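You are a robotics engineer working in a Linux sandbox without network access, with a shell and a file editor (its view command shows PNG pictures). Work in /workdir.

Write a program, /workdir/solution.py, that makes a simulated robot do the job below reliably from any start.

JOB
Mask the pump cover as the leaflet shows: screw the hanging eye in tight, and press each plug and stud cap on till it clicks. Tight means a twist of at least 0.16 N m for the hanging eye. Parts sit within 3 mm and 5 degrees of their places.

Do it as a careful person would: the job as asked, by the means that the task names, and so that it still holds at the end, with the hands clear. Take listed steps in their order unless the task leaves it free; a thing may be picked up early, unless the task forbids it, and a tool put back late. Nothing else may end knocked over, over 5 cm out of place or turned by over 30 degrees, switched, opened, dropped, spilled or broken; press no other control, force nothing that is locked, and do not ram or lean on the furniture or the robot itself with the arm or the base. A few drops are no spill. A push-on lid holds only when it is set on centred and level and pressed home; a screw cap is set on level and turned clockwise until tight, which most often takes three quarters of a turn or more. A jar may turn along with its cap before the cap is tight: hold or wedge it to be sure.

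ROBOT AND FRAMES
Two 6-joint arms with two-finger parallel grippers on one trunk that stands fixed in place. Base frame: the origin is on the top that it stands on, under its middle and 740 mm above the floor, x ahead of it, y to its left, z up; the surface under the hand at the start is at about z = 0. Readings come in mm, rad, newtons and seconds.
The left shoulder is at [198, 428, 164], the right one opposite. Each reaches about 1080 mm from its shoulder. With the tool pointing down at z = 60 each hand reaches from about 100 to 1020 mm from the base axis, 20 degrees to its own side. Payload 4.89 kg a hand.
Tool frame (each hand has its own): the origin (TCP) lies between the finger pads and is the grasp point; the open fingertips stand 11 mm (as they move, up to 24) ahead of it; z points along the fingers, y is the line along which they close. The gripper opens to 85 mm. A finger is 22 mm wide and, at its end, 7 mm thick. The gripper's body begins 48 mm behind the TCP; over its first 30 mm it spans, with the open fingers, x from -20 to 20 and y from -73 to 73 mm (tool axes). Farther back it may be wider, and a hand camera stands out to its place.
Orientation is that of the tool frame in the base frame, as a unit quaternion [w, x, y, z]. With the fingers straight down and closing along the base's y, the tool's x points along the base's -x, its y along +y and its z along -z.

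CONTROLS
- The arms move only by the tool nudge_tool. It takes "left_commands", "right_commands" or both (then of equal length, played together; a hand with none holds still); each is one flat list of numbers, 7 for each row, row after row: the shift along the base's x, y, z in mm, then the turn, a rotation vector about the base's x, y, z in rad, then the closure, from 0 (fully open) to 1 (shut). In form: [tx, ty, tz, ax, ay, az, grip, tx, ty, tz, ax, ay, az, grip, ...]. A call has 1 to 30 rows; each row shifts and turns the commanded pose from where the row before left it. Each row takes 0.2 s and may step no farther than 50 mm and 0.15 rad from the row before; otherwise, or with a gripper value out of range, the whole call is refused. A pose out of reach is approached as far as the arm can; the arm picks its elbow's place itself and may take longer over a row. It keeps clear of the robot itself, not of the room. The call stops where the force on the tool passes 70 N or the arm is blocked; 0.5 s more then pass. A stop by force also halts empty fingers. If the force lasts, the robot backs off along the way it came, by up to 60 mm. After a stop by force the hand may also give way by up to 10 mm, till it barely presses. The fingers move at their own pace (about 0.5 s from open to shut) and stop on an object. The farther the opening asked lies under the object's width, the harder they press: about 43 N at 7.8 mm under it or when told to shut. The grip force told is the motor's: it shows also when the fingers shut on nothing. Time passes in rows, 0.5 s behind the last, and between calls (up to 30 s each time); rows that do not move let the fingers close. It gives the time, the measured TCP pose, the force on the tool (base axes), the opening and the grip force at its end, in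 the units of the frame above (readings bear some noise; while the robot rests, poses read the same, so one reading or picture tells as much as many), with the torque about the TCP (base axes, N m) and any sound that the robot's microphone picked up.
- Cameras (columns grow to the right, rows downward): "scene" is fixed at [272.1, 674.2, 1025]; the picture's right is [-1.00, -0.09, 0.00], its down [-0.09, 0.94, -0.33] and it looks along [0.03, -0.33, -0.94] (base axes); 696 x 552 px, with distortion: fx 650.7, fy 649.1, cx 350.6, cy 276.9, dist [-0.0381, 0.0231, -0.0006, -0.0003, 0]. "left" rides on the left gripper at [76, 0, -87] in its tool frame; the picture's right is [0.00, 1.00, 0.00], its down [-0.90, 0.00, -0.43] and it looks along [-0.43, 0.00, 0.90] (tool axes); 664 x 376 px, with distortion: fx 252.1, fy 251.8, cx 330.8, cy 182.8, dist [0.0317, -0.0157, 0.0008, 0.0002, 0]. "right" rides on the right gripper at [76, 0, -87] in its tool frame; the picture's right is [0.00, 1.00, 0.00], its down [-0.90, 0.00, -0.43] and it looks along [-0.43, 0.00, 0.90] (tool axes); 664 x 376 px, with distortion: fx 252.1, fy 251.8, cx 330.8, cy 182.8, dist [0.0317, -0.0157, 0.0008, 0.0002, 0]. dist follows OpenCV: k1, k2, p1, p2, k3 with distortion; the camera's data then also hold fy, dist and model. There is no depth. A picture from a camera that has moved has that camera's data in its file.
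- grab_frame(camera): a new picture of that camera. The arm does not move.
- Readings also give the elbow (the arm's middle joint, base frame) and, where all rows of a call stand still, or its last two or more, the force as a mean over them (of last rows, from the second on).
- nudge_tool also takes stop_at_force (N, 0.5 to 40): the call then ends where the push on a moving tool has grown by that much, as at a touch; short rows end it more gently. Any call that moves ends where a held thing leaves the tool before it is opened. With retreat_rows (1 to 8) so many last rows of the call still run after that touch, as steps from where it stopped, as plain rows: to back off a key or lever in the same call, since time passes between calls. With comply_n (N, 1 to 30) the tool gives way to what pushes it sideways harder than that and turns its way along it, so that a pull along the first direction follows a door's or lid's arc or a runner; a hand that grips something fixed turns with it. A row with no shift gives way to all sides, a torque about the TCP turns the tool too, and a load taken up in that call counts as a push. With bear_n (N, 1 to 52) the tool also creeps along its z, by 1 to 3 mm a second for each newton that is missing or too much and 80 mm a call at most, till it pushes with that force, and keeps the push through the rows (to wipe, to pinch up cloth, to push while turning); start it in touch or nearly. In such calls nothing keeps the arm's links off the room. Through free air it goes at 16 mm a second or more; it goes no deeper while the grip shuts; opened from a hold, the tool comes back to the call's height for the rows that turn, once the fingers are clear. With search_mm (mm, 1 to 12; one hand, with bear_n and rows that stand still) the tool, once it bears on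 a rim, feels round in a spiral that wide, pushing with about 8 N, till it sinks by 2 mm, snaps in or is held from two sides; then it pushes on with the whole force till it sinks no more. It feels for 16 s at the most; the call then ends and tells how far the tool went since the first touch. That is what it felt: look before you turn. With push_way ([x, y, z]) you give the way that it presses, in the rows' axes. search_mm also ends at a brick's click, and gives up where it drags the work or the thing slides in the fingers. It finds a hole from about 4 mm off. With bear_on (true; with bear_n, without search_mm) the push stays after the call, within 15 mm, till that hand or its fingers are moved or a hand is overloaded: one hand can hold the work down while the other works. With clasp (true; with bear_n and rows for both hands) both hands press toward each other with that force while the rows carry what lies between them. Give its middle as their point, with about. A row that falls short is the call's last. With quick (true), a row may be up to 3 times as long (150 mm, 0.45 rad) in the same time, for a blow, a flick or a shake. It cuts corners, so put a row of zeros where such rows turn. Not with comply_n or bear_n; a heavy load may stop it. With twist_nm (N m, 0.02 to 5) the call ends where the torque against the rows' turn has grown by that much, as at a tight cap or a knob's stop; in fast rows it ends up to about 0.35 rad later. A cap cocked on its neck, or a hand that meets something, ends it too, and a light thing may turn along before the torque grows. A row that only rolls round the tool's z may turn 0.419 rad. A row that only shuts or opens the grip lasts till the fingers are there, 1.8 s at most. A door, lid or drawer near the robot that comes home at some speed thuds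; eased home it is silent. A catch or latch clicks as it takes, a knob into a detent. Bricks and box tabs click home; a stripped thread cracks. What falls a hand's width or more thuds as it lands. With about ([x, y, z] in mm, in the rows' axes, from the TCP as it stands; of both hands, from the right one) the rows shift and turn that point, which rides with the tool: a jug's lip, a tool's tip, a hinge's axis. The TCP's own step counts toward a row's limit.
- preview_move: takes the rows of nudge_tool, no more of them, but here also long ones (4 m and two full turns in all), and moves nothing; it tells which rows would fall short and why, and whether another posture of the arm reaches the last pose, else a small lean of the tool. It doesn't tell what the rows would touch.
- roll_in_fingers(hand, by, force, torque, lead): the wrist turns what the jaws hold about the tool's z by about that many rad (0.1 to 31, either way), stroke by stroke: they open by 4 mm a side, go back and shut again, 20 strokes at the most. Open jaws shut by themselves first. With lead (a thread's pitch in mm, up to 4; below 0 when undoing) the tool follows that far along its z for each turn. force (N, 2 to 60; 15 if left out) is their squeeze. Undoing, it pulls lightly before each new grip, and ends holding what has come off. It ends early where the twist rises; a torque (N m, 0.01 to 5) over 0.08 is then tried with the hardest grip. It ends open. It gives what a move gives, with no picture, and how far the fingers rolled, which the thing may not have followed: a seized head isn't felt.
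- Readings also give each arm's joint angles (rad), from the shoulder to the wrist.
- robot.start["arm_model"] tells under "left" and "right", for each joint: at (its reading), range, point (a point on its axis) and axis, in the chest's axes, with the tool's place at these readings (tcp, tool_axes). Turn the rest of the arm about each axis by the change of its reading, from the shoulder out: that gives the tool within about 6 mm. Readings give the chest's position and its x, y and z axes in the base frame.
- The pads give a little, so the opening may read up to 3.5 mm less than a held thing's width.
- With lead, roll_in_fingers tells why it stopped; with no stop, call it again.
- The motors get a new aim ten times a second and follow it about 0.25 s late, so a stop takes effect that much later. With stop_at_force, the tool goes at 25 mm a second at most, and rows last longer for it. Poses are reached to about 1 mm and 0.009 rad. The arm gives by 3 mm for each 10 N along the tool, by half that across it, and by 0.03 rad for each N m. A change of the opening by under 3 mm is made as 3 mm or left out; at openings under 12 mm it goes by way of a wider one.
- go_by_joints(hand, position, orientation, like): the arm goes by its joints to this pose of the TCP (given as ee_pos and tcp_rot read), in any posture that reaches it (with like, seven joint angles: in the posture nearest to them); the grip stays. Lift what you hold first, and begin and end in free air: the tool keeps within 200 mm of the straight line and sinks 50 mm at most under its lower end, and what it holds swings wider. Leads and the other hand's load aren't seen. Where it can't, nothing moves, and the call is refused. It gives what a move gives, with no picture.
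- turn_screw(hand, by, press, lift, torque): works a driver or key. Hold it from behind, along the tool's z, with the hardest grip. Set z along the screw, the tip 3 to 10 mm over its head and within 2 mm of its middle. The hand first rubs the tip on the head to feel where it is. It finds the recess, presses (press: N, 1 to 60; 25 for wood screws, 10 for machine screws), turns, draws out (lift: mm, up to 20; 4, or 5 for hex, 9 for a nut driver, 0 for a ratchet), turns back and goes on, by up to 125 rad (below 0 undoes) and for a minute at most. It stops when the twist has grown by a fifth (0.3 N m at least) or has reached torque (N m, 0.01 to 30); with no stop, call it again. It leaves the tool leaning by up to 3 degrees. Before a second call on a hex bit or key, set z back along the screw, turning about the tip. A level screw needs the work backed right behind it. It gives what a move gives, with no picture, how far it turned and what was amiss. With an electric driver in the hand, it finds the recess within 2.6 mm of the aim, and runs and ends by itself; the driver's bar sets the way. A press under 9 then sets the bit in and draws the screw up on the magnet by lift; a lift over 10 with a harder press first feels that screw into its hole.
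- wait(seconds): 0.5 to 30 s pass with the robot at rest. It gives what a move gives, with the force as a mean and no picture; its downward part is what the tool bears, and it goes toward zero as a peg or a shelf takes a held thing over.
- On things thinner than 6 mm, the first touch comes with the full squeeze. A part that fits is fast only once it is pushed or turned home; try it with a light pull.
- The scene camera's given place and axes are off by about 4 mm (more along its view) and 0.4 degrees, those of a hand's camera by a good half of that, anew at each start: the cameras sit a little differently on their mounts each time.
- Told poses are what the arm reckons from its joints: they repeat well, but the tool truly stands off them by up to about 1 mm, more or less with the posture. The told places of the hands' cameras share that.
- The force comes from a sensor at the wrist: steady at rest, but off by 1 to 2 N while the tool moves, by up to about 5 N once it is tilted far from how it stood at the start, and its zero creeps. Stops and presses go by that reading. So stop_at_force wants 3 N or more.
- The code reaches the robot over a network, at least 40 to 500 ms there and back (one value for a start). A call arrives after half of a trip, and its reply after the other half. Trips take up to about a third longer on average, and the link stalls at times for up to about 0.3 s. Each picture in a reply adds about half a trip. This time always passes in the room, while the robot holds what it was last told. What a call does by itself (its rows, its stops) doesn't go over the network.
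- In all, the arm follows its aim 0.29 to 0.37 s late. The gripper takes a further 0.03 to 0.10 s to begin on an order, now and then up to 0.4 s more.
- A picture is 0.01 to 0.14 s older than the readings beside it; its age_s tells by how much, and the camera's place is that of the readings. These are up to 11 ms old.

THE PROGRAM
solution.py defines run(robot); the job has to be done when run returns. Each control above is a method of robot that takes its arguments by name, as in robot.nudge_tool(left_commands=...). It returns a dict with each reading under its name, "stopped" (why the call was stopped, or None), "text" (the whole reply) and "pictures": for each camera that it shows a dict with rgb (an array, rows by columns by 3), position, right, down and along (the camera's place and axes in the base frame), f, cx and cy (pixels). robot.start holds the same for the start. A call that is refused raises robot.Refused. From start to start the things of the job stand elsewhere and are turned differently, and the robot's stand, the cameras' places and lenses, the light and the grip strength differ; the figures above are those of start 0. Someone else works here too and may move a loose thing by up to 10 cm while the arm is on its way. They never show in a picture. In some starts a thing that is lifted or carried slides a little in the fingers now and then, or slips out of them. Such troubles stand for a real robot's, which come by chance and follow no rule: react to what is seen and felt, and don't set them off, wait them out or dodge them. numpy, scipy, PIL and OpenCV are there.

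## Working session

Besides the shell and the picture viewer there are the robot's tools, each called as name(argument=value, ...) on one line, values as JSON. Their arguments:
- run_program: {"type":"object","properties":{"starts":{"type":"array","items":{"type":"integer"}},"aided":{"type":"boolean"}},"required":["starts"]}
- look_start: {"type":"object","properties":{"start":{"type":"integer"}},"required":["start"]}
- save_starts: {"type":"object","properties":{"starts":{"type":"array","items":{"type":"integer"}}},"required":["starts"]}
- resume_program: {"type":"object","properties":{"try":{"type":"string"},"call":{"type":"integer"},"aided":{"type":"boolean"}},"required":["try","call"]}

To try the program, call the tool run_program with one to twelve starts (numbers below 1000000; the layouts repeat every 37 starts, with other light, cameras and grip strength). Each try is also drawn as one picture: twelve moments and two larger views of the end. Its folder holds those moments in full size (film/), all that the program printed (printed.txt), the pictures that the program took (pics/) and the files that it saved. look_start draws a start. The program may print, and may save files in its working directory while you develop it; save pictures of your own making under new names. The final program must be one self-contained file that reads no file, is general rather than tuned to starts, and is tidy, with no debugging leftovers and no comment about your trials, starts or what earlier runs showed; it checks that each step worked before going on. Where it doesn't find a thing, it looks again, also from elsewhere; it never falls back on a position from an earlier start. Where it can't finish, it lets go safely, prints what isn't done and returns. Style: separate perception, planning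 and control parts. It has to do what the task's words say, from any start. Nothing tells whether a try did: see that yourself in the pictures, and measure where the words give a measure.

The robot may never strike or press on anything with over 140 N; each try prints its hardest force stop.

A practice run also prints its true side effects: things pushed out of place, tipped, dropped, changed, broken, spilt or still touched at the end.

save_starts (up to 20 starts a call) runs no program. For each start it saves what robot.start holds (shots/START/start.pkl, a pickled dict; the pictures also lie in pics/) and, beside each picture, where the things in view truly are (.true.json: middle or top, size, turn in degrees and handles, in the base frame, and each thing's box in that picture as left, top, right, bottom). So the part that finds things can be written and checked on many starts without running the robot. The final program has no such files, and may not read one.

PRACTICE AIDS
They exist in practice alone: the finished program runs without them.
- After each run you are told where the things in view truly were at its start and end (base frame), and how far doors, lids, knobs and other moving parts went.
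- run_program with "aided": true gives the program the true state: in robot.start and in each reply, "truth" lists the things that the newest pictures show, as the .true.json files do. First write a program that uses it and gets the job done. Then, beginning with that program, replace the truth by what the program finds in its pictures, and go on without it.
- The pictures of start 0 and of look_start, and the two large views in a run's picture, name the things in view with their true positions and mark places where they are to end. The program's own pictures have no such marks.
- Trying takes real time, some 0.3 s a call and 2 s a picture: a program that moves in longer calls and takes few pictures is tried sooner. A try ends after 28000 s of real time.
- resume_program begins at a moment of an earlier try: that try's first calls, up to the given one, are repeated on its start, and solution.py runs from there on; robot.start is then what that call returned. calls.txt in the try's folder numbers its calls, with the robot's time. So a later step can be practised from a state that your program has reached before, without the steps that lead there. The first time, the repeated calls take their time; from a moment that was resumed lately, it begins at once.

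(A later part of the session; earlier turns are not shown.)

```bash
cd /workdir && cat dev/src/00_head.py dev/src/10_models.py dev/src/20_view.py
```

```text
"""Mask a pump cover: hanging eye, large plug, two small plugs, four stud caps, in that order.

The arm nearer to the cover looks the bench over with its hand camera, and calibrates that camera
on the cover. It takes each part with a slanted hand, turns it upright and stands it in its seat.
Then it comes from above, to screw the eye tight or to press a plug or cap till it snaps.
Lengths are in mm and angles in rad; places are in the base frame unless said otherwise.
"""
from dataclasses import dataclass, field, replace
from functools import cached_property, lru_cache
from itertools import islice, product

import cv2
import numpy as np
from numpy.linalg import norm
from scipy.ndimage import map_coordinates
from scipy.optimize import least_squares
from scipy.spatial.transform import Rotation


class Failure(Exception):
    """A step that did not work out."""


# ======================================================================================
# Geometry
# ======================================================================================

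EX, EY, UP = np.eye(3)
rad = np.radians


def unit(v):
    v = np.asarray(v, float)
    return v / np.maximum(norm(v, axis=-1, keepdims=True), 1e-12)


def dot(a, b):
    return (a * b).sum(-1)


def turn(vector):
    return Rotation.from_rotvec(vector).as_matrix()


def turn_vector(matrix):
    return Rotation.from_matrix(matrix).as_rotvec()


def heading(azimuth):
    return np.stack([np.cos(azimuth), np.sin(azimuth), np.zeros_like(azimuth, float)], -1)


def azimuth_of(v):
    return float(np.arctan2(v[1], v[0]))


def angle_between(a, b):
    return float(np.arccos(np.clip(unit(a) @ unit(b), -1, 1)))


def around(count):
    return np.arange(count) * 2 * np.pi / count


def at_height(point, z):
    return np.array([point[0], point[1], z], float)


def axes_from(z, y=None):
    """Axes with the given z, and with y as near as may be to the given one (level if none)."""
    z = unit(z)
    if y is None:
        y = np.cross(UP, z) if abs(z[2]) < 0.999 else EY
    x = unit(np.cross(y, z))
    return np.column_stack([x, np.cross(z, x), z])


def pointing_down(azimuth, tilt=0.0):
    """Tool axes with the camera's side toward azimuth; a positive tilt swings the fingers that way."""
    return axes_from(-UP, np.cross(-UP, heading(azimuth))) @ turn(EY * tilt)


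@dataclass(frozen=True, eq=False)
class Pose:
    """A place with axes, or a row of many."""
    p: np.ndarray
    R: np.ndarray = field(default_factory=lambda: np.eye(3))

    @staticmethod
    def row(poses):
        return Pose(np.reshape([pose.p for pose in poses], (-1, 3)), np.reshape([pose.R for pose in poses], (-1, 3, 3)))

    def __getitem__(self, index):
        return Pose(self.p[index], self.R[index])

    def __matmul__(self, other):
        return Pose(self.p + (self.R @ other.p[..., None])[..., 0], self.R @ other.R)

    def __call__(self, points):
        return np.asarray(points, float) @ self.R.T + self.p

    def local(self, points):
        return (np.asarray(points, float) - self.p) @ self.R

    def inverse(self):
        back = np.swapaxes(self.R, -1, -2)
        return Pose(-(back @ self.p[..., None])[..., 0], back)

    def shifted(self, shift):
        return Pose(self.p + shift, self.R)

    def stepped(self, step):
        """Moved by a shift and a turn vector, both along its own axes."""
        return self @ Pose(np.asarray(step[:3], float), turn(step[3:6]))

    def toward(self, other, share):
        swing = turn_vector(other.R @ self.R.T)
        return Pose(self.p + share * (other.p - self.p), turn(share * swing) @ self.R)

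    def gap(self, other):
        return norm(other.p - self.p), norm(turn_vector(other.R @ self.R.T))

    @property
    def axis(self):
        return self.R[..., 2]


def flat_pose(x, y, yaw, z=0.0):
    return Pose(np.array([x, y, z], float), turn(UP * yaw))


def prism_distance(local, half, radius):
    q = np.abs(local) - half
    side = (np.hypot(np.maximum(q[..., 0], 0), np.maximum(q[..., 1], 0))
            + np.minimum(np.maximum(q[..., 0], q[..., 1]), 0) - radius)
    return np.hypot(np.maximum(side, 0), np.maximum(q[..., 2], 0)) + np.minimum(np.maximum(side, q[..., 2]), 0)


@dataclass(frozen=True, eq=False)
class Solid:
    """A prism along its own z with a rounded rectangle as its section: a box, a rod or a plate."""
    pose: Pose
    half: tuple
    radius: float = 0.0

    def moved(self, pose):
        return Solid(pose @ self.pose, self.half, self.radius)

    def distance(self, points):
        return prism_distance(self.pose.local(points), self.half, self.radius)

    @cached_property
    def corners(self):
        rim = [np.sign(d) * self.half + self.radius * d for d in heading(around(12) + 0.1)]
        return self.pose([p + UP * z for p in rim for z in (-self.half[2], self.half[2])])


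def moved(solids, pose):
    return [solid.moved(pose) for solid in solids]


def box(xs, ys, zs, radius=0.0):
    spans = np.array([xs, ys, zs], float)
    half = np.abs(spans[:, 1] - spans[:, 0]) / 2 - [radius, radius, 0]
    return Solid(Pose(spans.mean(1)), tuple(half), radius)


def rod(start, end, radius):
    start, end = np.asarray(start, float), np.asarray(end, float)
    return Solid(Pose((start + end) / 2, axes_from(end - start)), (0, 0, norm(end - start) / 2), radius)


def pillar(x, y, top, radius):
    return rod((x, y, 0), (x, y, top), radius)


# ======================================================================================
# Shapes of the things and of the robot
# ======================================================================================

@dataclass(frozen=True)
class Kind:
    """A sort of part. Its z axis points up when it is fitted; its origin is its (ring's) middle."""
    name: str
    profile: tuple      # (height, radius) from the lower end up
    colour: str
    rest_slope: float = 0.0     # of its axis, as it lies on its side
    rest_height: float = 0.0    # of its origin, as it lies on its side

    @property
    def foot(self):
        return -self.profile[0][0]

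    @property
    def top(self):
        return RING_RADIUS + RING_TUBE if self is EYE else self.profile[-1][0]

    @property
    def girth(self):
        return 2 * (self.top if self is EYE else max(radius for _, radius in self.profile))

    def radius_at(self, height):
        return float(np.interp(height, *np.transpose(self.profile)))


RING_RADIUS, RING_TUBE = 14.0, 3.9      # the eye's ring lies in its own y-z plane
THREAD_PITCH = 1.25
EYE = Kind("hanging eye", ((-35, 4), (-22.1, 4), (-22, 10), (-19, 9.6), (-16, 7.8), (-14, 5.5)), "steel", rad(-10), 6.6)
LARGE_PLUG = Kind("large plug", ((-16.5, 14.3), (16.5, 19.0)), "red", rad(8), 16.5)
SMALL_PLUG = Kind("small plug", ((-15.4, 5.45), (15.4, 9.55)), "blue", rad(7.6), 7.4)
CAP = Kind("stud cap", ((-14.25, 6.85), (11.0, 6.85), (14.25, 4.85)), "green", 0.0, 7.0)
CAP_SEAM = 6.5      # the height of a thin dark line round the cap
COLOURED = (LARGE_PLUG, SMALL_PLUG, CAP)


@dataclass(frozen=True)
class Seat:
    """Where a part goes, in the cover's frame."""
    kind: Kind
    mouth: tuple    # the middle of the bore's rim or of the stud's tip
    depth: float    # how far past the mouth the part's lower end comes by its own weight
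    entry: float    # how far the hand leads it in
    travel: float = 1.0     # from where it comes by its weight to home


STUDS = [(x, y) for x in (-86, 86) for y in (-51, 51)]
SEATS = ([Seat(EYE, (0, 52, 30), 7.0, 6.0, 5.0), Seat(LARGE_PLUG, (0, -12, 50), 12.5, 9.0)]
         + [Seat(SMALL_PLUG, (x, 0, 38), 10.5, 7.0) for x in (-68, 68)]
         + [Seat(CAP, (x, y, 35), 18.3, 9.0) for x, y in STUDS])

# The cover's machined edges as (x, y, z, radius), and its plate as (half length, half width, height).
COVER_CIRCLES = ([(0, -12, 50, r) for r in (16.4, 29.4)] + [(0, 52, 30, r) for r in (3.3, 11.5)]
                 + [(x, 0, 38, r) for x in (-68, 68) for r in (6.8, 15.0)] + [(x, y, 15, 10.1) for x, y in STUDS])
COVER_BORES = COVER_CIRCLES[0:8:2]
COVER_PLATE = (109.5, 74.5, 11.5)
COVER_BOSSES = [pillar(0, -12, 50, 29), pillar(0, 52, 30, 11), pillar(-68, 0, 38, 14.5), pillar(68, 0, 38, 14.5)]
COVER_STUDS = [pillar(x, y, 35, 4) for x, y in STUDS]
COVER_SOLIDS = ([box((-110, 110), (-75, 75), (0, 12), 16), box((-68, 68), (-5, 5), (0, 26))]
                + COVER_BOSSES + COVER_STUDS + [pillar(x, y, 15, 10) for x, y in STUDS])

# The leaflet's sheet leans back toward its own +y; its origin is the middle of its foot.
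SHEET_HALF_WIDTH, SHEET_RISE = 210.0, np.array([0, 134.0, 265.0])
LEAFLET_SOLIDS = [Solid(Pose(SHEET_RISE / 2, axes_from(SHEET_RISE)), (1, SHEET_HALF_WIDTH, norm(SHEET_RISE) / 2), 6),
                  box((-200, 200), (70, 195), (0, 130)), box((-200, 200), (20, 195), (0, 30))]

# The wooden holders as (half length, half width, height), with their holes or pegs as (x, y, radius).
BLOCK, BLOCK_HOLES = (65.0, 62.5, 21.0), [(-35, -25, 16.5), (-35, 35, 4.5), (30, -30, 7.5), (30, 30, 7.5)]
BOARD, BOARD_PEGS = (60.0, 60.0, 12.0), [(x, y, 3) for x in (-30, 30) for y in (-30, 30)]
BLOCK_SOLIDS = [box((-BLOCK[0], BLOCK[0]), (-BLOCK[1], BLOCK[1]), (0, BLOCK[2]))]
BOARD_SOLIDS = ([box((-BOARD[0], BOARD[0]), (-BOARD[1], BOARD[1]), (0, BOARD[2]))]
                + [pillar(x, y, 21, r) for x, y, r in BOARD_PEGS])

BENCH = box((-3000, 3000), (-3000, 3000), (-100, 0))
POST_SOLIDS = [pillar(0, 0, 50, 53), box((-105, 62), (-45, 45), (45, 105), 25), rod((-15, 0, 60), (-170, 0, 1000), 28)]

FULL_OPENING = 85.3
PAD_HALF_WIDTH = 11.0
CAMERA_IN_TOOL = Pose(np.array([76.0, 0, -87.0]), axes_from((-0.4305, 0, 0.9026), (-0.9026, 0, -0.4305)))
CAMERA_SLANT = rad(25.5)


def tip_reach(opening):
    """How far the fingertips stand ahead of the TCP; they swing on links of 57 mm."""
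    return 24.3 - 57.15 * (1 - np.sqrt(1 - (opening / 114.3 - 0.094) ** 2))


@lru_cache(maxsize=None)
def finger_solids(opening):
    """What the fingers hide from the hand's camera, in the tool frame."""
    tip, solids = tip_reach(opening), []
    for side in (-1, 1):
        inner = side * opening / 2
        solids += [box((-11, 11), (inner, inner + side * 7.5), (tip - 38, tip)),
                   box((-8, 8), (inner + side * 7, inner + side * 14), (tip - 38, tip - 1)),
                   box((-15, 15), (inner + side, inner + side * 27), (tip - 54, tip - 32))]
        for root, thick in ((14, 11), (58 + opening / 9, 11)):
            link = rod((0, inner + side * (10 if root < 20 else 22), tip - 42), (0, side * root, -66), thick)
            solids.append(replace(link, half=(0, 9, link.half[2])))
    return solids + [box((-20, 20), (-42, 42), (-70, -52))]


@lru_cache(maxsize=None)
def hand_balls(opening):
    """The hand as balls (x, y, z, radius) in the tool frame: tight at the pads, generous farther back."""
    tip, balls = tip_reach(opening), []
    for side in (-1, 1):
        inner = opening / 2
        balls += [(x, side * (inner + y), tip - z, 0) for x in np.linspace(-11, 11, 7) for y in (0, 3.5, 7)
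                  for z in (0, 3.5, 7, 11, 15, 20, 26, 32) if abs(x) == 11 or y != 3.5 or z == 0]
        balls += [(x, side * (inner + 9.5), tip - z, 4) for x in (-4, 4) for z in (10, 15, 20, 26, 32)]
        balls += [(x, side * (inner + y), tip - 45, 13) for x in (-5, 5) for y in (8, 18)]
        for share in (0.33, 0.66, 1):
            y, z = (inner + 18) * (1 - share) + (54 + opening / 7) * share, (tip - 45) * (1 - share) - (62 + opening / 4) * share
            balls += [(x, side * y, z, 14) for x in (-7, 7)]
        balls += [(0, side * 18, -70, 26), (-44, side * 8, -92, 18), (-44, side * 8, -109, 18)]
    balls += [(0, 0, -z, 45) for z in (118, 145, 175, 205, 240)] + [(84, 0, -98, 26), (55, 0, -113, 14)]
    return np.array(balls, float)


@lru_cache(maxsize=None)
def part_balls(kind):
    """A part as balls (x, y, z, radius) in its own frame."""
    low, high = kind.profile[0][0], kind.profile[-1][0]
    heights = np.linspace(low + kind.radius_at(low), high - kind.radius_at(high), 6)
    balls = [(0, 0, h, kind.radius_at(h)) for h in heights]
    if kind is EYE:
        balls += [(0, RING_RADIUS * c, RING_RADIUS * s, RING_TUBE) for c, s, _ in heading(around(20))]
    return np.array(balls, float)


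@dataclass(eq=False)
class Part:
    kind: Kind
    pose: Pose
    support: float = 0.0    # how much of its outline the pictures bear out, from 0 to 1
    likeness: float = 0.0   # how well they show its colour and shape, from 0 to 1

    def solids(self):
        pose, kind = self.pose, self.kind
        if kind is EYE:
            pieces = [((-RING_TUBE, 0, 0), (RING_TUBE, 0, 0), kind.top), (-22 * UP, -15 * UP, 10), (-35 * UP, -22 * UP, 4)]
        else:
            cuts = np.linspace(-kind.foot, kind.top, 2 if kind is CAP else 4)
            pieces = [(a * UP, b * UP, max(kind.radius_at(a), kind.radius_at(b))) for a, b in zip(cuts, cuts[1:])]
        return [rod(*piece).moved(pose) for piece in pieces]


class Chain:
    """Kinematics of one arm, with the elbow up and the wrist ahead. The left arm mirrors the right."""
    UPPER, FORE, OFFSET, WRIST, TOOL = 425.0, 392.0, 134.0, 100.0, 242.1

    def __init__(self, side, start):
        model = start["arm_model"][side]
        self.side, self.shoulder = side, np.add(model["point"][0], start["chest position"])
        self.mirror = np.array([1.0, 1.0 if side == "right" else -1.0, 1.0])
        self.limits = np.delete(model["range"], 2, axis=0) + [0.06, -0.06]
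        self.limits[4] = 0.4, np.pi - 0.4

    def frames(self, q):
        """For rows of joint angles: the tool's poses, and each link as (start, end, radius)."""
        pan, lift, bend, pitch, yaw, roll = np.atleast_2d(q).T[..., None]
        ahead = heading(pan[:, 0])
        side = np.cross(UP, ahead)
        elbow = self.UPPER * (np.sin(lift) * ahead + np.cos(lift) * UP)
        wrist = elbow + self.FORE * (np.sin(lift + bend) * ahead + np.cos(lift + bend) * UP)
        dip = lift + bend - pitch
        out = np.cos(dip) * ahead - np.sin(dip) * UP
        z = np.sin(yaw) * np.cross(side, out) + np.cos(yaw) * side
        x = -np.cos(roll) * out - np.sin(roll) * np.cross(z, out)
        knee = wrist + self.OFFSET * side
        hub = knee + self.WRIST * out
        links = [(0 * side - 150 * UP, 0 * side - 90 * UP, 72), (0 * side - 90 * UP, 0 * side + 20 * UP, 62),
                 (0 * side, 158 * side, 62), (138 * side, elbow + 138 * side, 54), (elbow + 150 * side, elbow, 60),
                 (elbow + 7 * side, wrist + 7 * side, 42), (wrist - 13 * side, knee, 44),
                 (knee - 10 * out, hub + 10 * out, 44), (hub - 20 * z, hub, 44)]
        m = self.mirror
        axes = np.stack([x, np.cross(z, x), z], -1) * m[:, None] * m
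        links = [(self.shoulder + a * m, self.shoulder + b * m, r) for a, b, r in links]
        return Pose(self.shoulder + (hub + self.TOOL * z) * m, axes), links

    def pose(self, q):
        return self.frames(q)[0][0]

    def joints(self, pose):
        """The joint angles for a tool pose or a row of them, whatever their limits. Out of reach the elbow is straight."""
        m = self.mirror
        x, _, z = np.moveaxis(pose.R * m[:, None] * m, -1, 0)
        hub = (pose.p - self.shoulder) * m - self.TOOL * z
        pan = np.arctan2(hub[..., 1], hub[..., 0]) - np.arcsin(self.OFFSET / np.maximum(norm(hub[..., :2], axis=-1), self.OFFSET))
        ahead = heading(pan)
        dip = np.arctan2(-dot(z, ahead), -z[..., 2])
        out = np.cos(dip)[..., None] * ahead - np.sin(dip)[..., None] * UP
        wrist = hub - self.WRIST * out
        reach, rise = dot(wrist, ahead), wrist[..., 2]
        bend = np.arccos(np.clip((reach ** 2 + rise ** 2 - self.UPPER ** 2 - self.FORE ** 2) / (2 * self.UPPER * self.FORE), -1, 1))
        lift = np.arctan2(reach, rise) - np.arctan2(self.FORE * np.sin(bend), self.UPPER + self.FORE * np.cos(bend))
        yaw = np.arccos(np.clip(dot(z, np.cross(UP, ahead)), -1, 1))
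        return np.stack([pan, lift, bend, lift + bend - dip, yaw, np.arctan2(-dot(x, np.cross(z, out)), -dot(x, out))], -1)

    def allowed(self, q):
        """Which rows of joint angles lie within the limits and clear of the singular postures."""
        q = np.atleast_2d(q)
        lift, fore = q[:, 1], q[:, 1] + q[:, 2]
        ahead = self.UPPER * np.sin(lift) + self.FORE * np.sin(fore) + self.WRIST * np.cos(fore - q[:, 3])
        return ((q >= self.limits[:, 0]) & (q <= self.limits[:, 1])).all(1) & (ahead > 70) & (q[:, 2] > 0.3)

    def solids(self, q):
        """The arm as solids, from its base out."""
        tools, links = self.frames(q)
        hand = [box((-60, 105), (-80, 80), (-125, -55)), box((-22, 22), (-80, 80), (-55, 25)), rod(-242 * UP, -120 * UP, 45)]
        return ([rod(a[0] - r * unit(b[0] - a[0]), b[0] + r * unit(b[0] - a[0]), r) for a, b, r in links]
                + [solid.moved(tools[0]) for solid in hand])


# ======================================================================================
# Perception: pictures
# ======================================================================================

def share(excess, brightness, low, high):
    """How far a colour's excess, as a share of the brightness, has come from low to high."""
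    return np.clip((excess / (brightness + 20) - low) / (high - low), 0, 1)


# Ways to read a picture. The tints are linear, for finding edges exactly; the others are for searching.
SHADES = {
    "red tint": lambda r, g, b: (r + b - 2 * g) / 12,
    "green tint": lambda r, g, b: (2 * g - r - b) / 12,
    "blue tint": lambda r, g, b: np.maximum(b - g, 0) / 6,
    "red": lambda r, g, b: share(np.minimum(r + b - 2 * g, r - g), r, 0.15, 0.45),
    "green": lambda r, g, b: share(g - np.maximum(r, b), g, 0.05, 0.3),
    "blue": lambda r, g, b: share(np.minimum(b - g, (b - r) * 0.7), b, 0.1, 0.33),
    "wood": lambda r, g, b: share(np.minimum(r - b, 2.5 * (g - b)), r, 0.15, 0.35) * np.clip((r - g) / 10, 0, 1),
    "light": lambda r, g, b: 4 * np.log((r + g + b) / 3 + 15),
    "yellow": lambda r, g, b: np.log((g + 5) / (b + 5)),
    "paper": lambda r, g, b: 1.5 * np.log(np.minimum(g, b) + 15),
    "steel": lambda r, g, b: 3 * np.log(b + 15) + 5 * np.log((b + 15) / (np.maximum(r, b) + 15)).clip(-9, -0.15),
}


class Mount:
    """How a camera truly sits, as a small step (shift, turn) from its told place."""
    SPREAD = np.array([2.5, 2.5, 2.5, rad(0.25), rad(0.25), rad(0.25)])

    def __init__(self):
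        self.step = np.zeros(6)


class View:
    """A picture of a hand's camera, with the tool's pose, its opening and the arm's lower links at that moment."""

    def __init__(self, picture, mount, tool, opening, links=()):
        self.rgb, self.mount, self.tool, self.opening, self.links = picture["rgb"], mount, tool, opening, list(links)
        self.told = Pose(np.array(picture["position"], float), axes_from(picture["along"], picture["down"]))
        self.focal = np.array([picture["f"], picture.get("fy", picture["f"])], float)
        self.centre = np.array([picture["cx"], picture["cy"]], float) - 0.5
        self.distortion = np.array(picture.get("dist", np.zeros(5)), float)
        self._shades = {}

    @property
    def camera(self):
        return self.told.stepped(self.mount.step)

    def project(self, points, camera=None):
        camera, points = camera or self.camera, np.asarray(points)
        precision = np.result_type(points, np.float32)
        across, down, depth = camera.R.T.astype(precision) @ (points.reshape(-1, 3) - camera.p.astype(precision)).T
        x, y = (np.where(depth > 1, offset / np.maximum(depth, 1), 2).clip(-2, 2) for offset in (across, down))
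        k1, k2, p1, p2, k3 = self.distortion.tolist()
        r2 = np.minimum(x * x + y * y, 2.6)
        gain = 1 + r2 * (k1 + r2 * (k2 + r2 * k3)) + 2 * (p2 * x + p1 * y)
        (fx, fy), (cx, cy) = self.focal.tolist(), self.centre.tolist()
        return np.stack([(x * gain + p2 * r2) * fx + cx, (y * gain + p1 * r2) * fy + cy], -1).reshape(*points.shape[:-1], 2)

    def rays(self, pixels):
        matrix = np.array([[self.focal[0], 0, self.centre[0]], [0, self.focal[1], self.centre[1]], [0, 0, 1]])
        flat = cv2.undistortPoints(np.asarray(pixels, float).reshape(-1, 1, 2), matrix, self.distortion).reshape(-1, 2)
        return unit(np.c_[flat, np.ones(len(flat))] @ self.camera.R.T)

    def on_level(self, pixels, z):
        """Where the rays of these pixels meet a level plane."""
        rays, eye = self.rays(pixels), self.camera.p
        return eye + rays * ((z - eye[2]) / np.minimum(rays[:, 2:], -1e-3))

    def scale(self, point):
        """Pixels to the mm at a point."""
        return self.focal[0] / max(self.camera.local(point)[2], 1.0)

    @staticmethod
    def sample(image, pixels):
        flat = np.asarray(pixels, np.float32).reshape(-1, 2)
        rows = np.pad(flat, ((0, 1024 - len(flat) % 1024), (0, 0))).reshape(-1, 1024, 2)
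        values = cv2.remap(image, rows, None, cv2.INTER_LINEAR, borderMode=cv2.BORDER_REPLICATE)
        return values.reshape(-1, *image.shape[2:])[:len(flat)].reshape(np.shape(pixels)[:-1] + image.shape[2:])

    def covered_by(self, solids, grow=0):
        """A mask of the pixels that these solids cover."""
        mask, camera = np.zeros(self.rgb.shape[:2], np.uint8), self.camera
        for solid in solids:
            corners = solid.corners[camera.local(solid.corners)[:, 2] > 10]
            if len(corners) > 2:
                cv2.fillConvexPoly(mask, cv2.convexHull(np.round(self.project(corners, camera)).astype(np.int32)), 1)
        return cv2.dilate(mask, cv2.getStructuringElement(cv2.MORPH_ELLIPSE, (2 * grow + 1,) * 2))

    @cached_property
    def clear(self):
        """1 where the picture shows the room rather than the hand's own fingers."""
        mask = np.ones(self.rgb.shape[:2], np.float32)
        mask -= self.covered_by([solid.moved(self.tool) for solid in finger_solids(round(self.opening))], 2)
        mask[:2], mask[-2:], mask[:, :2], mask[:, -2:] = 0, 0, 0, 0
        return mask

    def shows(self, points):
        return self.sample(self.clear, self.project(points)) > 0.99

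    def faces(self, point):
        """Whether a point lies in the picture, or not far outside of it."""
        across, down, depth = self.camera.local(point)
        return depth > 30 and abs(across) < 1.8 * depth and abs(down) < 1.2 * depth

    def shade(self, name):
        """The picture in one of the SHADES; not a number where the fingers are."""
        if name not in self._shades:
            red, green, blue = cv2.split(cv2.GaussianBlur(self.rgb.astype(np.float32), (0, 0), 0.6))
            self._shades[name] = np.where(self.clear > 0, SHADES[name](red, green, blue), np.nan).astype(np.float32)
        return self._shades[name]
```

```bash
cd /workdir && cat dev/src/22_search.py dev/src/24_fit.py
```

```text
# ======================================================================================
# Perception: searching for a thing by its pattern of light and shade
# ======================================================================================

@dataclass(frozen=True, eq=False)
class Pattern:
    """Pairs of points on a thing: in the given shade the first of a pair stands out against the second."""
    shade: str
    pairs: np.ndarray
    second_weight: float = 1.0


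def circle_pairs(x, y, z, radius, gap, count):
    """Pairs across a level circle, from inside to outside; the other way with a gap below zero."""
    return np.array([x, y, z]) + heading(around(count))[:, None] * np.array([[radius - gap], [radius + gap]])


def line_pairs(start, end, across, count):
    return np.linspace(start, end, count)[:, None] + np.array([np.negative(across), across])


def plate_pairs(length, width, height, gap, corner=6):
    """Pairs across the edge of a level rectangle."""
    sides = [line_pairs((corner - length, s * width, height), (length - corner, s * width, height), EY * s * gap, 7) for s in (-1, 1)]
    sides += [line_pairs((s * length, corner - width, height), (s * length, width - corner, height), EX * s * gap, 7) for s in (-1, 1)]
    return np.concatenate(sides)


def cover_pattern(gap):
    rims = [circle_pairs(x, y, z, r, min(gap, r - 1) * (-1 if (x, y, z, r) in COVER_BORES else 1), 12 if r > 15 else 6)
            for x, y, z, r in COVER_CIRCLES]
    return Pattern("light", np.concatenate(rims + [plate_pairs(*COVER_PLATE, gap * 1.5, 20)]))


def leaflet_pattern(gap):
    slope, width = unit(SHEET_RISE), EX * SHEET_HALF_WIDTH
    foot = line_pairs(-0.97 * width, 0.97 * width, -slope * gap, 24)
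    sides = [line_pairs(s * width + 10 * slope, s * width + 190 * slope, EX * s * gap, 10) for s in (-1, 1)]
    return Pattern("paper", np.concatenate([foot, *sides]))


def block_pattern(gap):
    holes = [circle_pairs(x, y, BLOCK[2], (r + gap) * 0.75, -(r + gap) * 0.5, 4) for x, y, r in BLOCK_HOLES]
    return Pattern("light", np.concatenate([plate_pairs(*BLOCK, gap), *holes]))


def board_pattern(gap):
    return Pattern("light", plate_pairs(*BOARD, gap))


def ring_pattern():
    spokes = heading(around(12))[:, [2, 0, 1]]
    return Pattern(EYE.colour, np.array([(RING_RADIUS * s, (RING_RADIUS + gap) * s) for s in spokes for gap in (-8, 8)]), 0.7)


def part_pattern(kind, gap=2.2):
    if kind is EYE:
        spokes = heading(around(14))[:, [2, 0, 1]]
        ring = [(RING_RADIUS * s, RING_RADIUS * s + 6.5 * way) for s in spokes for way in (s, -s, EX, -EX)
                if s[2] > -0.85 or way @ s <= 0]
        shank = [(h * UP + r * s, h * UP + (r + 7) * s) for h, r in ((-19, 6), (-20, 6), (-30, 0.5)) for s in heading(around(6))]
        return Pattern(kind.colour, np.array(ring + shank), 0.8)
    heights = np.linspace(gap - kind.foot, kind.top - gap, 4)
    sides = [circle_pairs(0, 0, h, kind.radius_at(h), gap, 8) for h in heights]
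    ends = [circle_pairs(0, 0, h, kind.radius_at(h) * 0.6, 0, 5) + np.sign(h) * gap * np.array([-UP, UP])
            for h in (-kind.foot, kind.top)]
    return Pattern(kind.colour, np.concatenate(sides + ends), 0.5)


def match(images, pattern, places, axes):
    """How well the pattern shows at each of many poses, from -1 to 1; images maps views to their shade."""
    scores = []
    for first in range(0, len(places), 1000):
        turned = pattern.pairs.reshape(-1, 3) @ np.swapaxes(axes[first:first + 1000], 1, 2)
        points = (places[first:first + 1000, None] + turned).astype(np.float32)
        total, seen = 0, 0
        for view, image in images.items():
            values = view.sample(image, view.project(points))
            contrast = np.tanh(values[:, 0::2] - pattern.second_weight * values[:, 1::2])
            total, seen = total + np.nansum(contrast, 1), seen + np.isfinite(contrast).sum(1)
        scores.append(total / np.maximum(seen, len(pattern.pairs) * (0.3 + 0.3 * len(images))))
    return np.concatenate(scores)


def best_matches(images, pattern, places, axes, count=1, apart=0.0):
    """The best poses among all the places, each taken with all the axes; no two of them alike."""
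    places, axes = np.repeat(places, len(axes), 0), np.tile(axes, (len(places), 1, 1))
    scores, found = match(images, pattern, places, axes), []
    while len(found) < count and np.isfinite(scores).any():
        best = scores.argmax()
        found.append(Pose(places[best], axes[best]))
        scores[norm(places - places[best], axis=1) + 20 * norm(axes - axes[best], axis=(1, 2)) <= apart] = -np.inf
    return found


def climb(images, pattern, pose, spread, rounds=6):
    """Improves a pose by ever smaller random steps (shift, turn along the base's axes); gives (score, pose)."""
    rng, score = np.random.default_rng(0), -1.0
    for scale in np.geomspace(1, 0.12, rounds):
        steps = rng.normal(0, scale, (40 * np.count_nonzero(spread), 6)) * spread
        steps[0] = 0
        places, axes = pose.p + steps[:, :3], turn(steps[:, 3:]) @ pose.R
        scores = match(images, pattern, places, axes)
        score, pose = float(scores.max()), Pose(places[scores.argmax()], axes[scores.argmax()])
    return score, pose


def level_spread(shift, yaw):
    return np.array([shift, shift, 0, 0, 0, yaw], float)


def grid(middle, radius, step):
    ticks = np.arange(-(radius // step), radius // step + 1) * step
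    offsets = np.stack([*np.meshgrid(ticks, ticks), np.zeros((len(ticks),) * 2)], -1).reshape(-1, 3)
    return middle + offsets[norm(offsets, axis=1) <= radius]


def yaws(angles):
    return turn(np.multiply.outer(angles, UP))


def shades_of(views, name, hidden=()):
    """The views in a shade, with what the arm and the hidden solids cover left out."""
    return {view: np.where(view.covered_by(view.links + list(hidden), 1) > 0, np.float32(np.nan), view.shade(name)) for view in views}


def blob_places(images, height, least_area):
    """Where the blobs of a colour lie, if they are at this height; least_area is in mm squared."""
    places = []
    for view, image in images.items():
        _, _, stats, middles = cv2.connectedComponentsWithStats((image > 0.5).astype(np.uint8))
        if len(middles) > 1:
            places += [place for place, area in zip(view.on_level(middles[1:], height), stats[1:, 4])
                       if area / view.scale(place) ** 2 > least_area and norm(place - view.camera.p) < 800]
    return places


def thinned(places, apart):
    kept = []
    for place in places:
        if all(norm(place - other) > apart for other in kept):
            kept.append(place)
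    return kept


def find_cover(views, places):
    """The cover, if its large bore lies over one of the places: (score, pose)."""
    images, (x, y, z, _) = shades_of(views, "light"), COVER_CIRCLES[0]
    rims = np.concatenate([circle_pairs(0, 0, z, r, gap, 8) for (*_, r), gap in zip(COVER_CIRCLES, (-5, 5))])
    found = []
    for bore in best_matches(images, Pattern("light", rims), places, np.eye(3)[None], 6, 20):
        axes = yaws(around(72))
        middles = bore.p - axes @ [x, y, 0]
        for best in np.argsort(-match(images, cover_pattern(4), middles, axes))[:2]:
            found.append(climb(images, cover_pattern(3), Pose(middles[best], axes[best]), level_spread(2, 0.03), 3))
    return max(found, key=lambda pair: pair[0])


def find_leaflet(views, places, facing):
    """The leaflet, if its foot is near one of the places and it leans about the given way: (score, pose)."""
    images = shades_of(views, "paper")
    axes = yaws(azimuth_of(facing) - np.pi / 2 + rad(np.arange(-36, 37, 6)))
    rough = best_matches(images, leaflet_pattern(12), places, axes, 4, 25)
    return max((climb(images, leaflet_pattern(4), pose, level_spread(8, 0.04)) for pose in rough), key=lambda pair: pair[0])


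def find_holder(views, pattern, places):
    """A wooden holder near one of the places: (score, pose)."""
    images, found = shades_of(views, "light"), [(0.0, None)]
    for place in places:
        for pose in best_matches(images, pattern(7), grid(at_height(place, 0), 18, 6), yaws(around(48)), 2, 15):
            pose = climb(images, pattern(4), pose, level_spread(3, 0.05), 3)[1]
            found.append(climb(images, pattern(2), pose, level_spread(1, 0.015), 4))
    return max(found, key=lambda pair: pair[0])


# ======================================================================================
# Perception: fitting a thing's outline to the edges in the pictures
# ======================================================================================

def image_normals(view, pose, points, tangents, outward):
    """Unit normals, in the picture, of an outline given in the thing's frame."""
    pixels = view.project(pose(points))
    along, out = (view.project(pose(points + 0.2 * way)) - pixels for way in (tangents, outward))
    normals = unit(along[:, ::-1] * [1, -1])
    return normals * np.sign((normals * out).sum(1, keepdims=True))


def cover_outline(view, pose):
    """The cover's machined edges: points in its frame, and their normals in the picture."""
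    spokes = [heading(around(int(14 + 1.5 * r))) for *_, r in COVER_CIRCLES]
    points = np.vstack([np.array(centre) + r * s for (*centre, r), s in zip(COVER_CIRCLES, spokes)])
    spokes = np.vstack(spokes)
    return points, image_normals(view, pose, points, np.cross(UP, spokes), spokes)


def hull_outline(view, pose, profile):
    """The silhouette of a convex turned shape, with a point for each mm."""
    rims = np.vstack([h * UP + r * heading(around(48)) for h, r in profile])
    pixels = view.project(pose(rims))
    hull = cv2.convexHull(pixels.astype(np.float32), returnPoints=False)[:, 0]
    hull = np.append(hull, hull[0])
    edges = np.diff(pixels[hull], axis=0)
    run = np.r_[0, np.cumsum(norm(edges, axis=1) + 1e-6)]
    marks = np.arange(0.5, run[-1] / view.scale(pose.p)) * view.scale(pose.p)
    points = np.column_stack([np.interp(marks, run, coordinate) for coordinate in rims[hull].T])
    return points, unit(edges[np.searchsorted(run, marks) - 1][:, ::-1] * [1, -1])


def eye_outline(view, pose):
    """The silhouettes of ring, collar and stem, where they do not overlap."""
    camera = pose.local(view.camera.p)
    spokes = heading(around(72))[:, [2, 0, 1]]
    tangents = np.cross(EX, spokes)
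    across = unit(np.cross(tangents, RING_RADIUS * spokes - camera))
    spokes, tangents, across = np.tile(spokes, (2, 1)), np.tile(tangents, (2, 1)), np.vstack([across, -across])
    ring = RING_RADIUS * spokes + RING_TUBE * across
    pieces = [(ring, image_normals(view, pose, ring, tangents, across)),
              hull_outline(view, pose, EYE.profile[2:]), hull_outline(view, pose, EYE.profile[:2])]
    points, normals = map(np.vstack, zip(*pieces))
    x, y, z = np.moveaxis(points[:, None] + unit(camera - points)[:, None] * np.arange(-36, 37, 1.5)[:, None], -1, 0)
    in_ring = np.hypot(np.hypot(y, z) - RING_RADIUS, x) < RING_TUBE - 0.3
    in_shank = np.hypot(x, y) < np.interp(z, *np.transpose(EYE.profile), left=0, right=0) - 0.3
    free = ~(in_ring | in_shank & (z > 0.3 - EYE.foot)).any(1)
    return points[free], normals[free]


def in_sight(view, points, solids):
    """Which points are hidden neither by the fingers nor by the solids."""
    lines = points[:, None] + unit(view.camera.p - points)[:, None] * np.arange(2, 70, 3.0)[:, None]
    seen = view.shows(points)
    for solid in solids:
        if solid.distance(points).min(initial=np.inf) < 70:
            seen &= solid.distance(lines).min(1) > -0.5
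    return seen


def trace(view, shade, pixels, normals, reach, signed):
    """How far along each normal the strongest edge lies, in pixels; not a number where there is none."""
    steps = np.arange(-reach - 2.5, reach + 2.51, 0.25)
    values = view.sample(view.shade(shade), pixels[:, None] + steps[:, None] * normals[:, None])
    fall, steps = np.nan_to_num(values[:, :-4] - values[:, 4:]), steps[2:-2]
    best = ((fall if signed else np.abs(fall)) * (np.abs(steps) <= reach) / (1 + (steps / reach) ** 2 / 2)).argmax(1)
    peak = fall[np.arange(len(fall)), best][:, None]
    weights = np.maximum(fall * np.sign(peak) - 0.5 * np.abs(peak), 0) * (np.abs(steps - steps[best, None]) <= 2)
    offsets = weights @ steps / (weights.sum(1) + 1e-9)
    strong = (peak if signed else np.abs(peak))[:, 0] > 0.12
    return np.where(strong & (np.abs(offsets) <= reach), offsets, np.nan)


@dataclass
class Fit:
    pose: Pose
    support: float      # the share of the visible outline that lies on an edge
    seen: int           # how many points of the outline were visible


def fit_outline(views, outline, shade, pose, slack, reaches, hiders=(), frame=np.eye(3), mount=None, starts=None):
    """Moves a pose till its outline lies on the edges within reach (mm).

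    slack is how far it may shift and turn along the frame's axes. A mount that is given is adjusted too;
    starts then tell where the thing seems to be in each view.
    """
    slack = np.r_[slack, Mount.SPREAD * (mount is not None)]
    free = np.flatnonzero(slack)
    state = np.r_[np.zeros(6), views[0].mount.step / Mount.SPREAD * (mount is not None)]

    def posed(x):
        step = x * slack
        return Pose(pose.p + frame @ step[:3], turn(frame @ step[3:6]) @ pose.R)

    def misses(x):
        at = posed(x)
        return np.concatenate([((view.project(at(points), view.told.stepped(x[6:] * slack[6:]) if mount else None)
                                 - targets) * normals).sum(1) for view, points, normals, targets in marks])

    for reach in reaches:
        marks, seen = [], 0
        for view, at in zip(views, starts or [posed(state)] * len(views)):
            if not view.faces(at.p):
                continue
            points, normals = outline(view, at)
            pixels, visible = view.project(at(points)), in_sight(view, at(points), hiders(at) if callable(hiders) else hiders)
            offsets = trace(view, shade, pixels, normals, max(1.5, round(reach * view.scale(at.p))), shade.endswith("tint"))
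            found = visible & np.isfinite(offsets)
            marks.append((view, points[found], normals[found], (pixels + offsets[:, None] * normals)[found]))
            seen += int(visible.sum())
        if not seen:
            return Fit(pose, 0.0, 0)
        miss = misses(state)
        slopes = np.column_stack([(misses(state + 1e-4 * np.eye(12)[k]) - miss) / 1e-4 for k in free])
        change = np.zeros(len(free))
        for width in np.geomspace(20 if starts else reach, max(reach / 4, 0.4), 6):
            weighted = slopes.T / (1 + ((miss + slopes @ change) / width) ** 2)
            change = -np.linalg.solve(weighted @ slopes + np.eye(len(free)), weighted @ miss + state[free])
        state[free] += change
        starts = None
        if mount:
            mount.step = state[6:] * slack[6:]
    support = np.exp(-0.5 * (misses(state) / 0.6) ** 2).sum() / seen
    return Fit(posed(state), float(support), seen)


def fit_cover(views, pose, reaches, others=(), **calibration):
    def hiders(at):
        return [solid.moved(at) for solid in COVER_BOSSES + COVER_STUDS] + list(others)

    return fit_outline(views, cover_outline, "light", pose, [10, 10, 0.05, 0, 0, 0.1], reaches, hiders, **calibration)


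def calibrate(views, pose, others):
    """Finds the cover and the true mount of the camera together, from views that differ well."""
    starts = []
    for view in views:
        rough = climb(shades_of([view], "light"), cover_pattern(4), pose, np.array([4, 4, 2, 0, 0, 0.01]), 4)[1]
        starts.append(fit_outline([view], cover_outline, "light", rough, [10, 10, 5, 0.02, 0.02, 0.1], (4, 3, 2)).pose)
    return fit_cover(views, at_bench(pose), (2, 2, 1.5, 1, 1), others, mount=views[0].mount, starts=starts)


def seen_cover(view, pose, others):
    """Where the cover seems to be in one picture; this takes up what the arm is off in its present posture."""
    def hiders(at):
        return moved(COVER_BOSSES + COVER_STUDS, at) + others

    fit = fit_outline([view], cover_outline, "light", pose, [0.4, 0.4, 0.3, 0, 0, 0.001], (2.5, 1.5, 1), hiders)
    return fit.pose if fit.support > 0.3 else pose


def at_bench(pose):
    return Pose(at_height(pose.p, 0), pose.R)


def fit_part(views, kind, pose, slack, reaches, hiders=(), frame=np.eye(3)):
    if kind is EYE:
        return fit_outline(views, eye_outline, kind.colour, pose, slack, reaches, hiders, frame)
    return fit_outline(views, lambda view, at: hull_outline(view, at, kind.profile), f"{kind.colour} tint",
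                       pose, slack, reaches, hiders, frame)


def fit_freely(views, kind, pose, reaches, hiders=(), shift=4.0, swing=0.2):
    return fit_part(views, kind, pose, [shift] * 3 + [swing, swing, swing * (kind is EYE)], reaches, hiders, pose.R)
```

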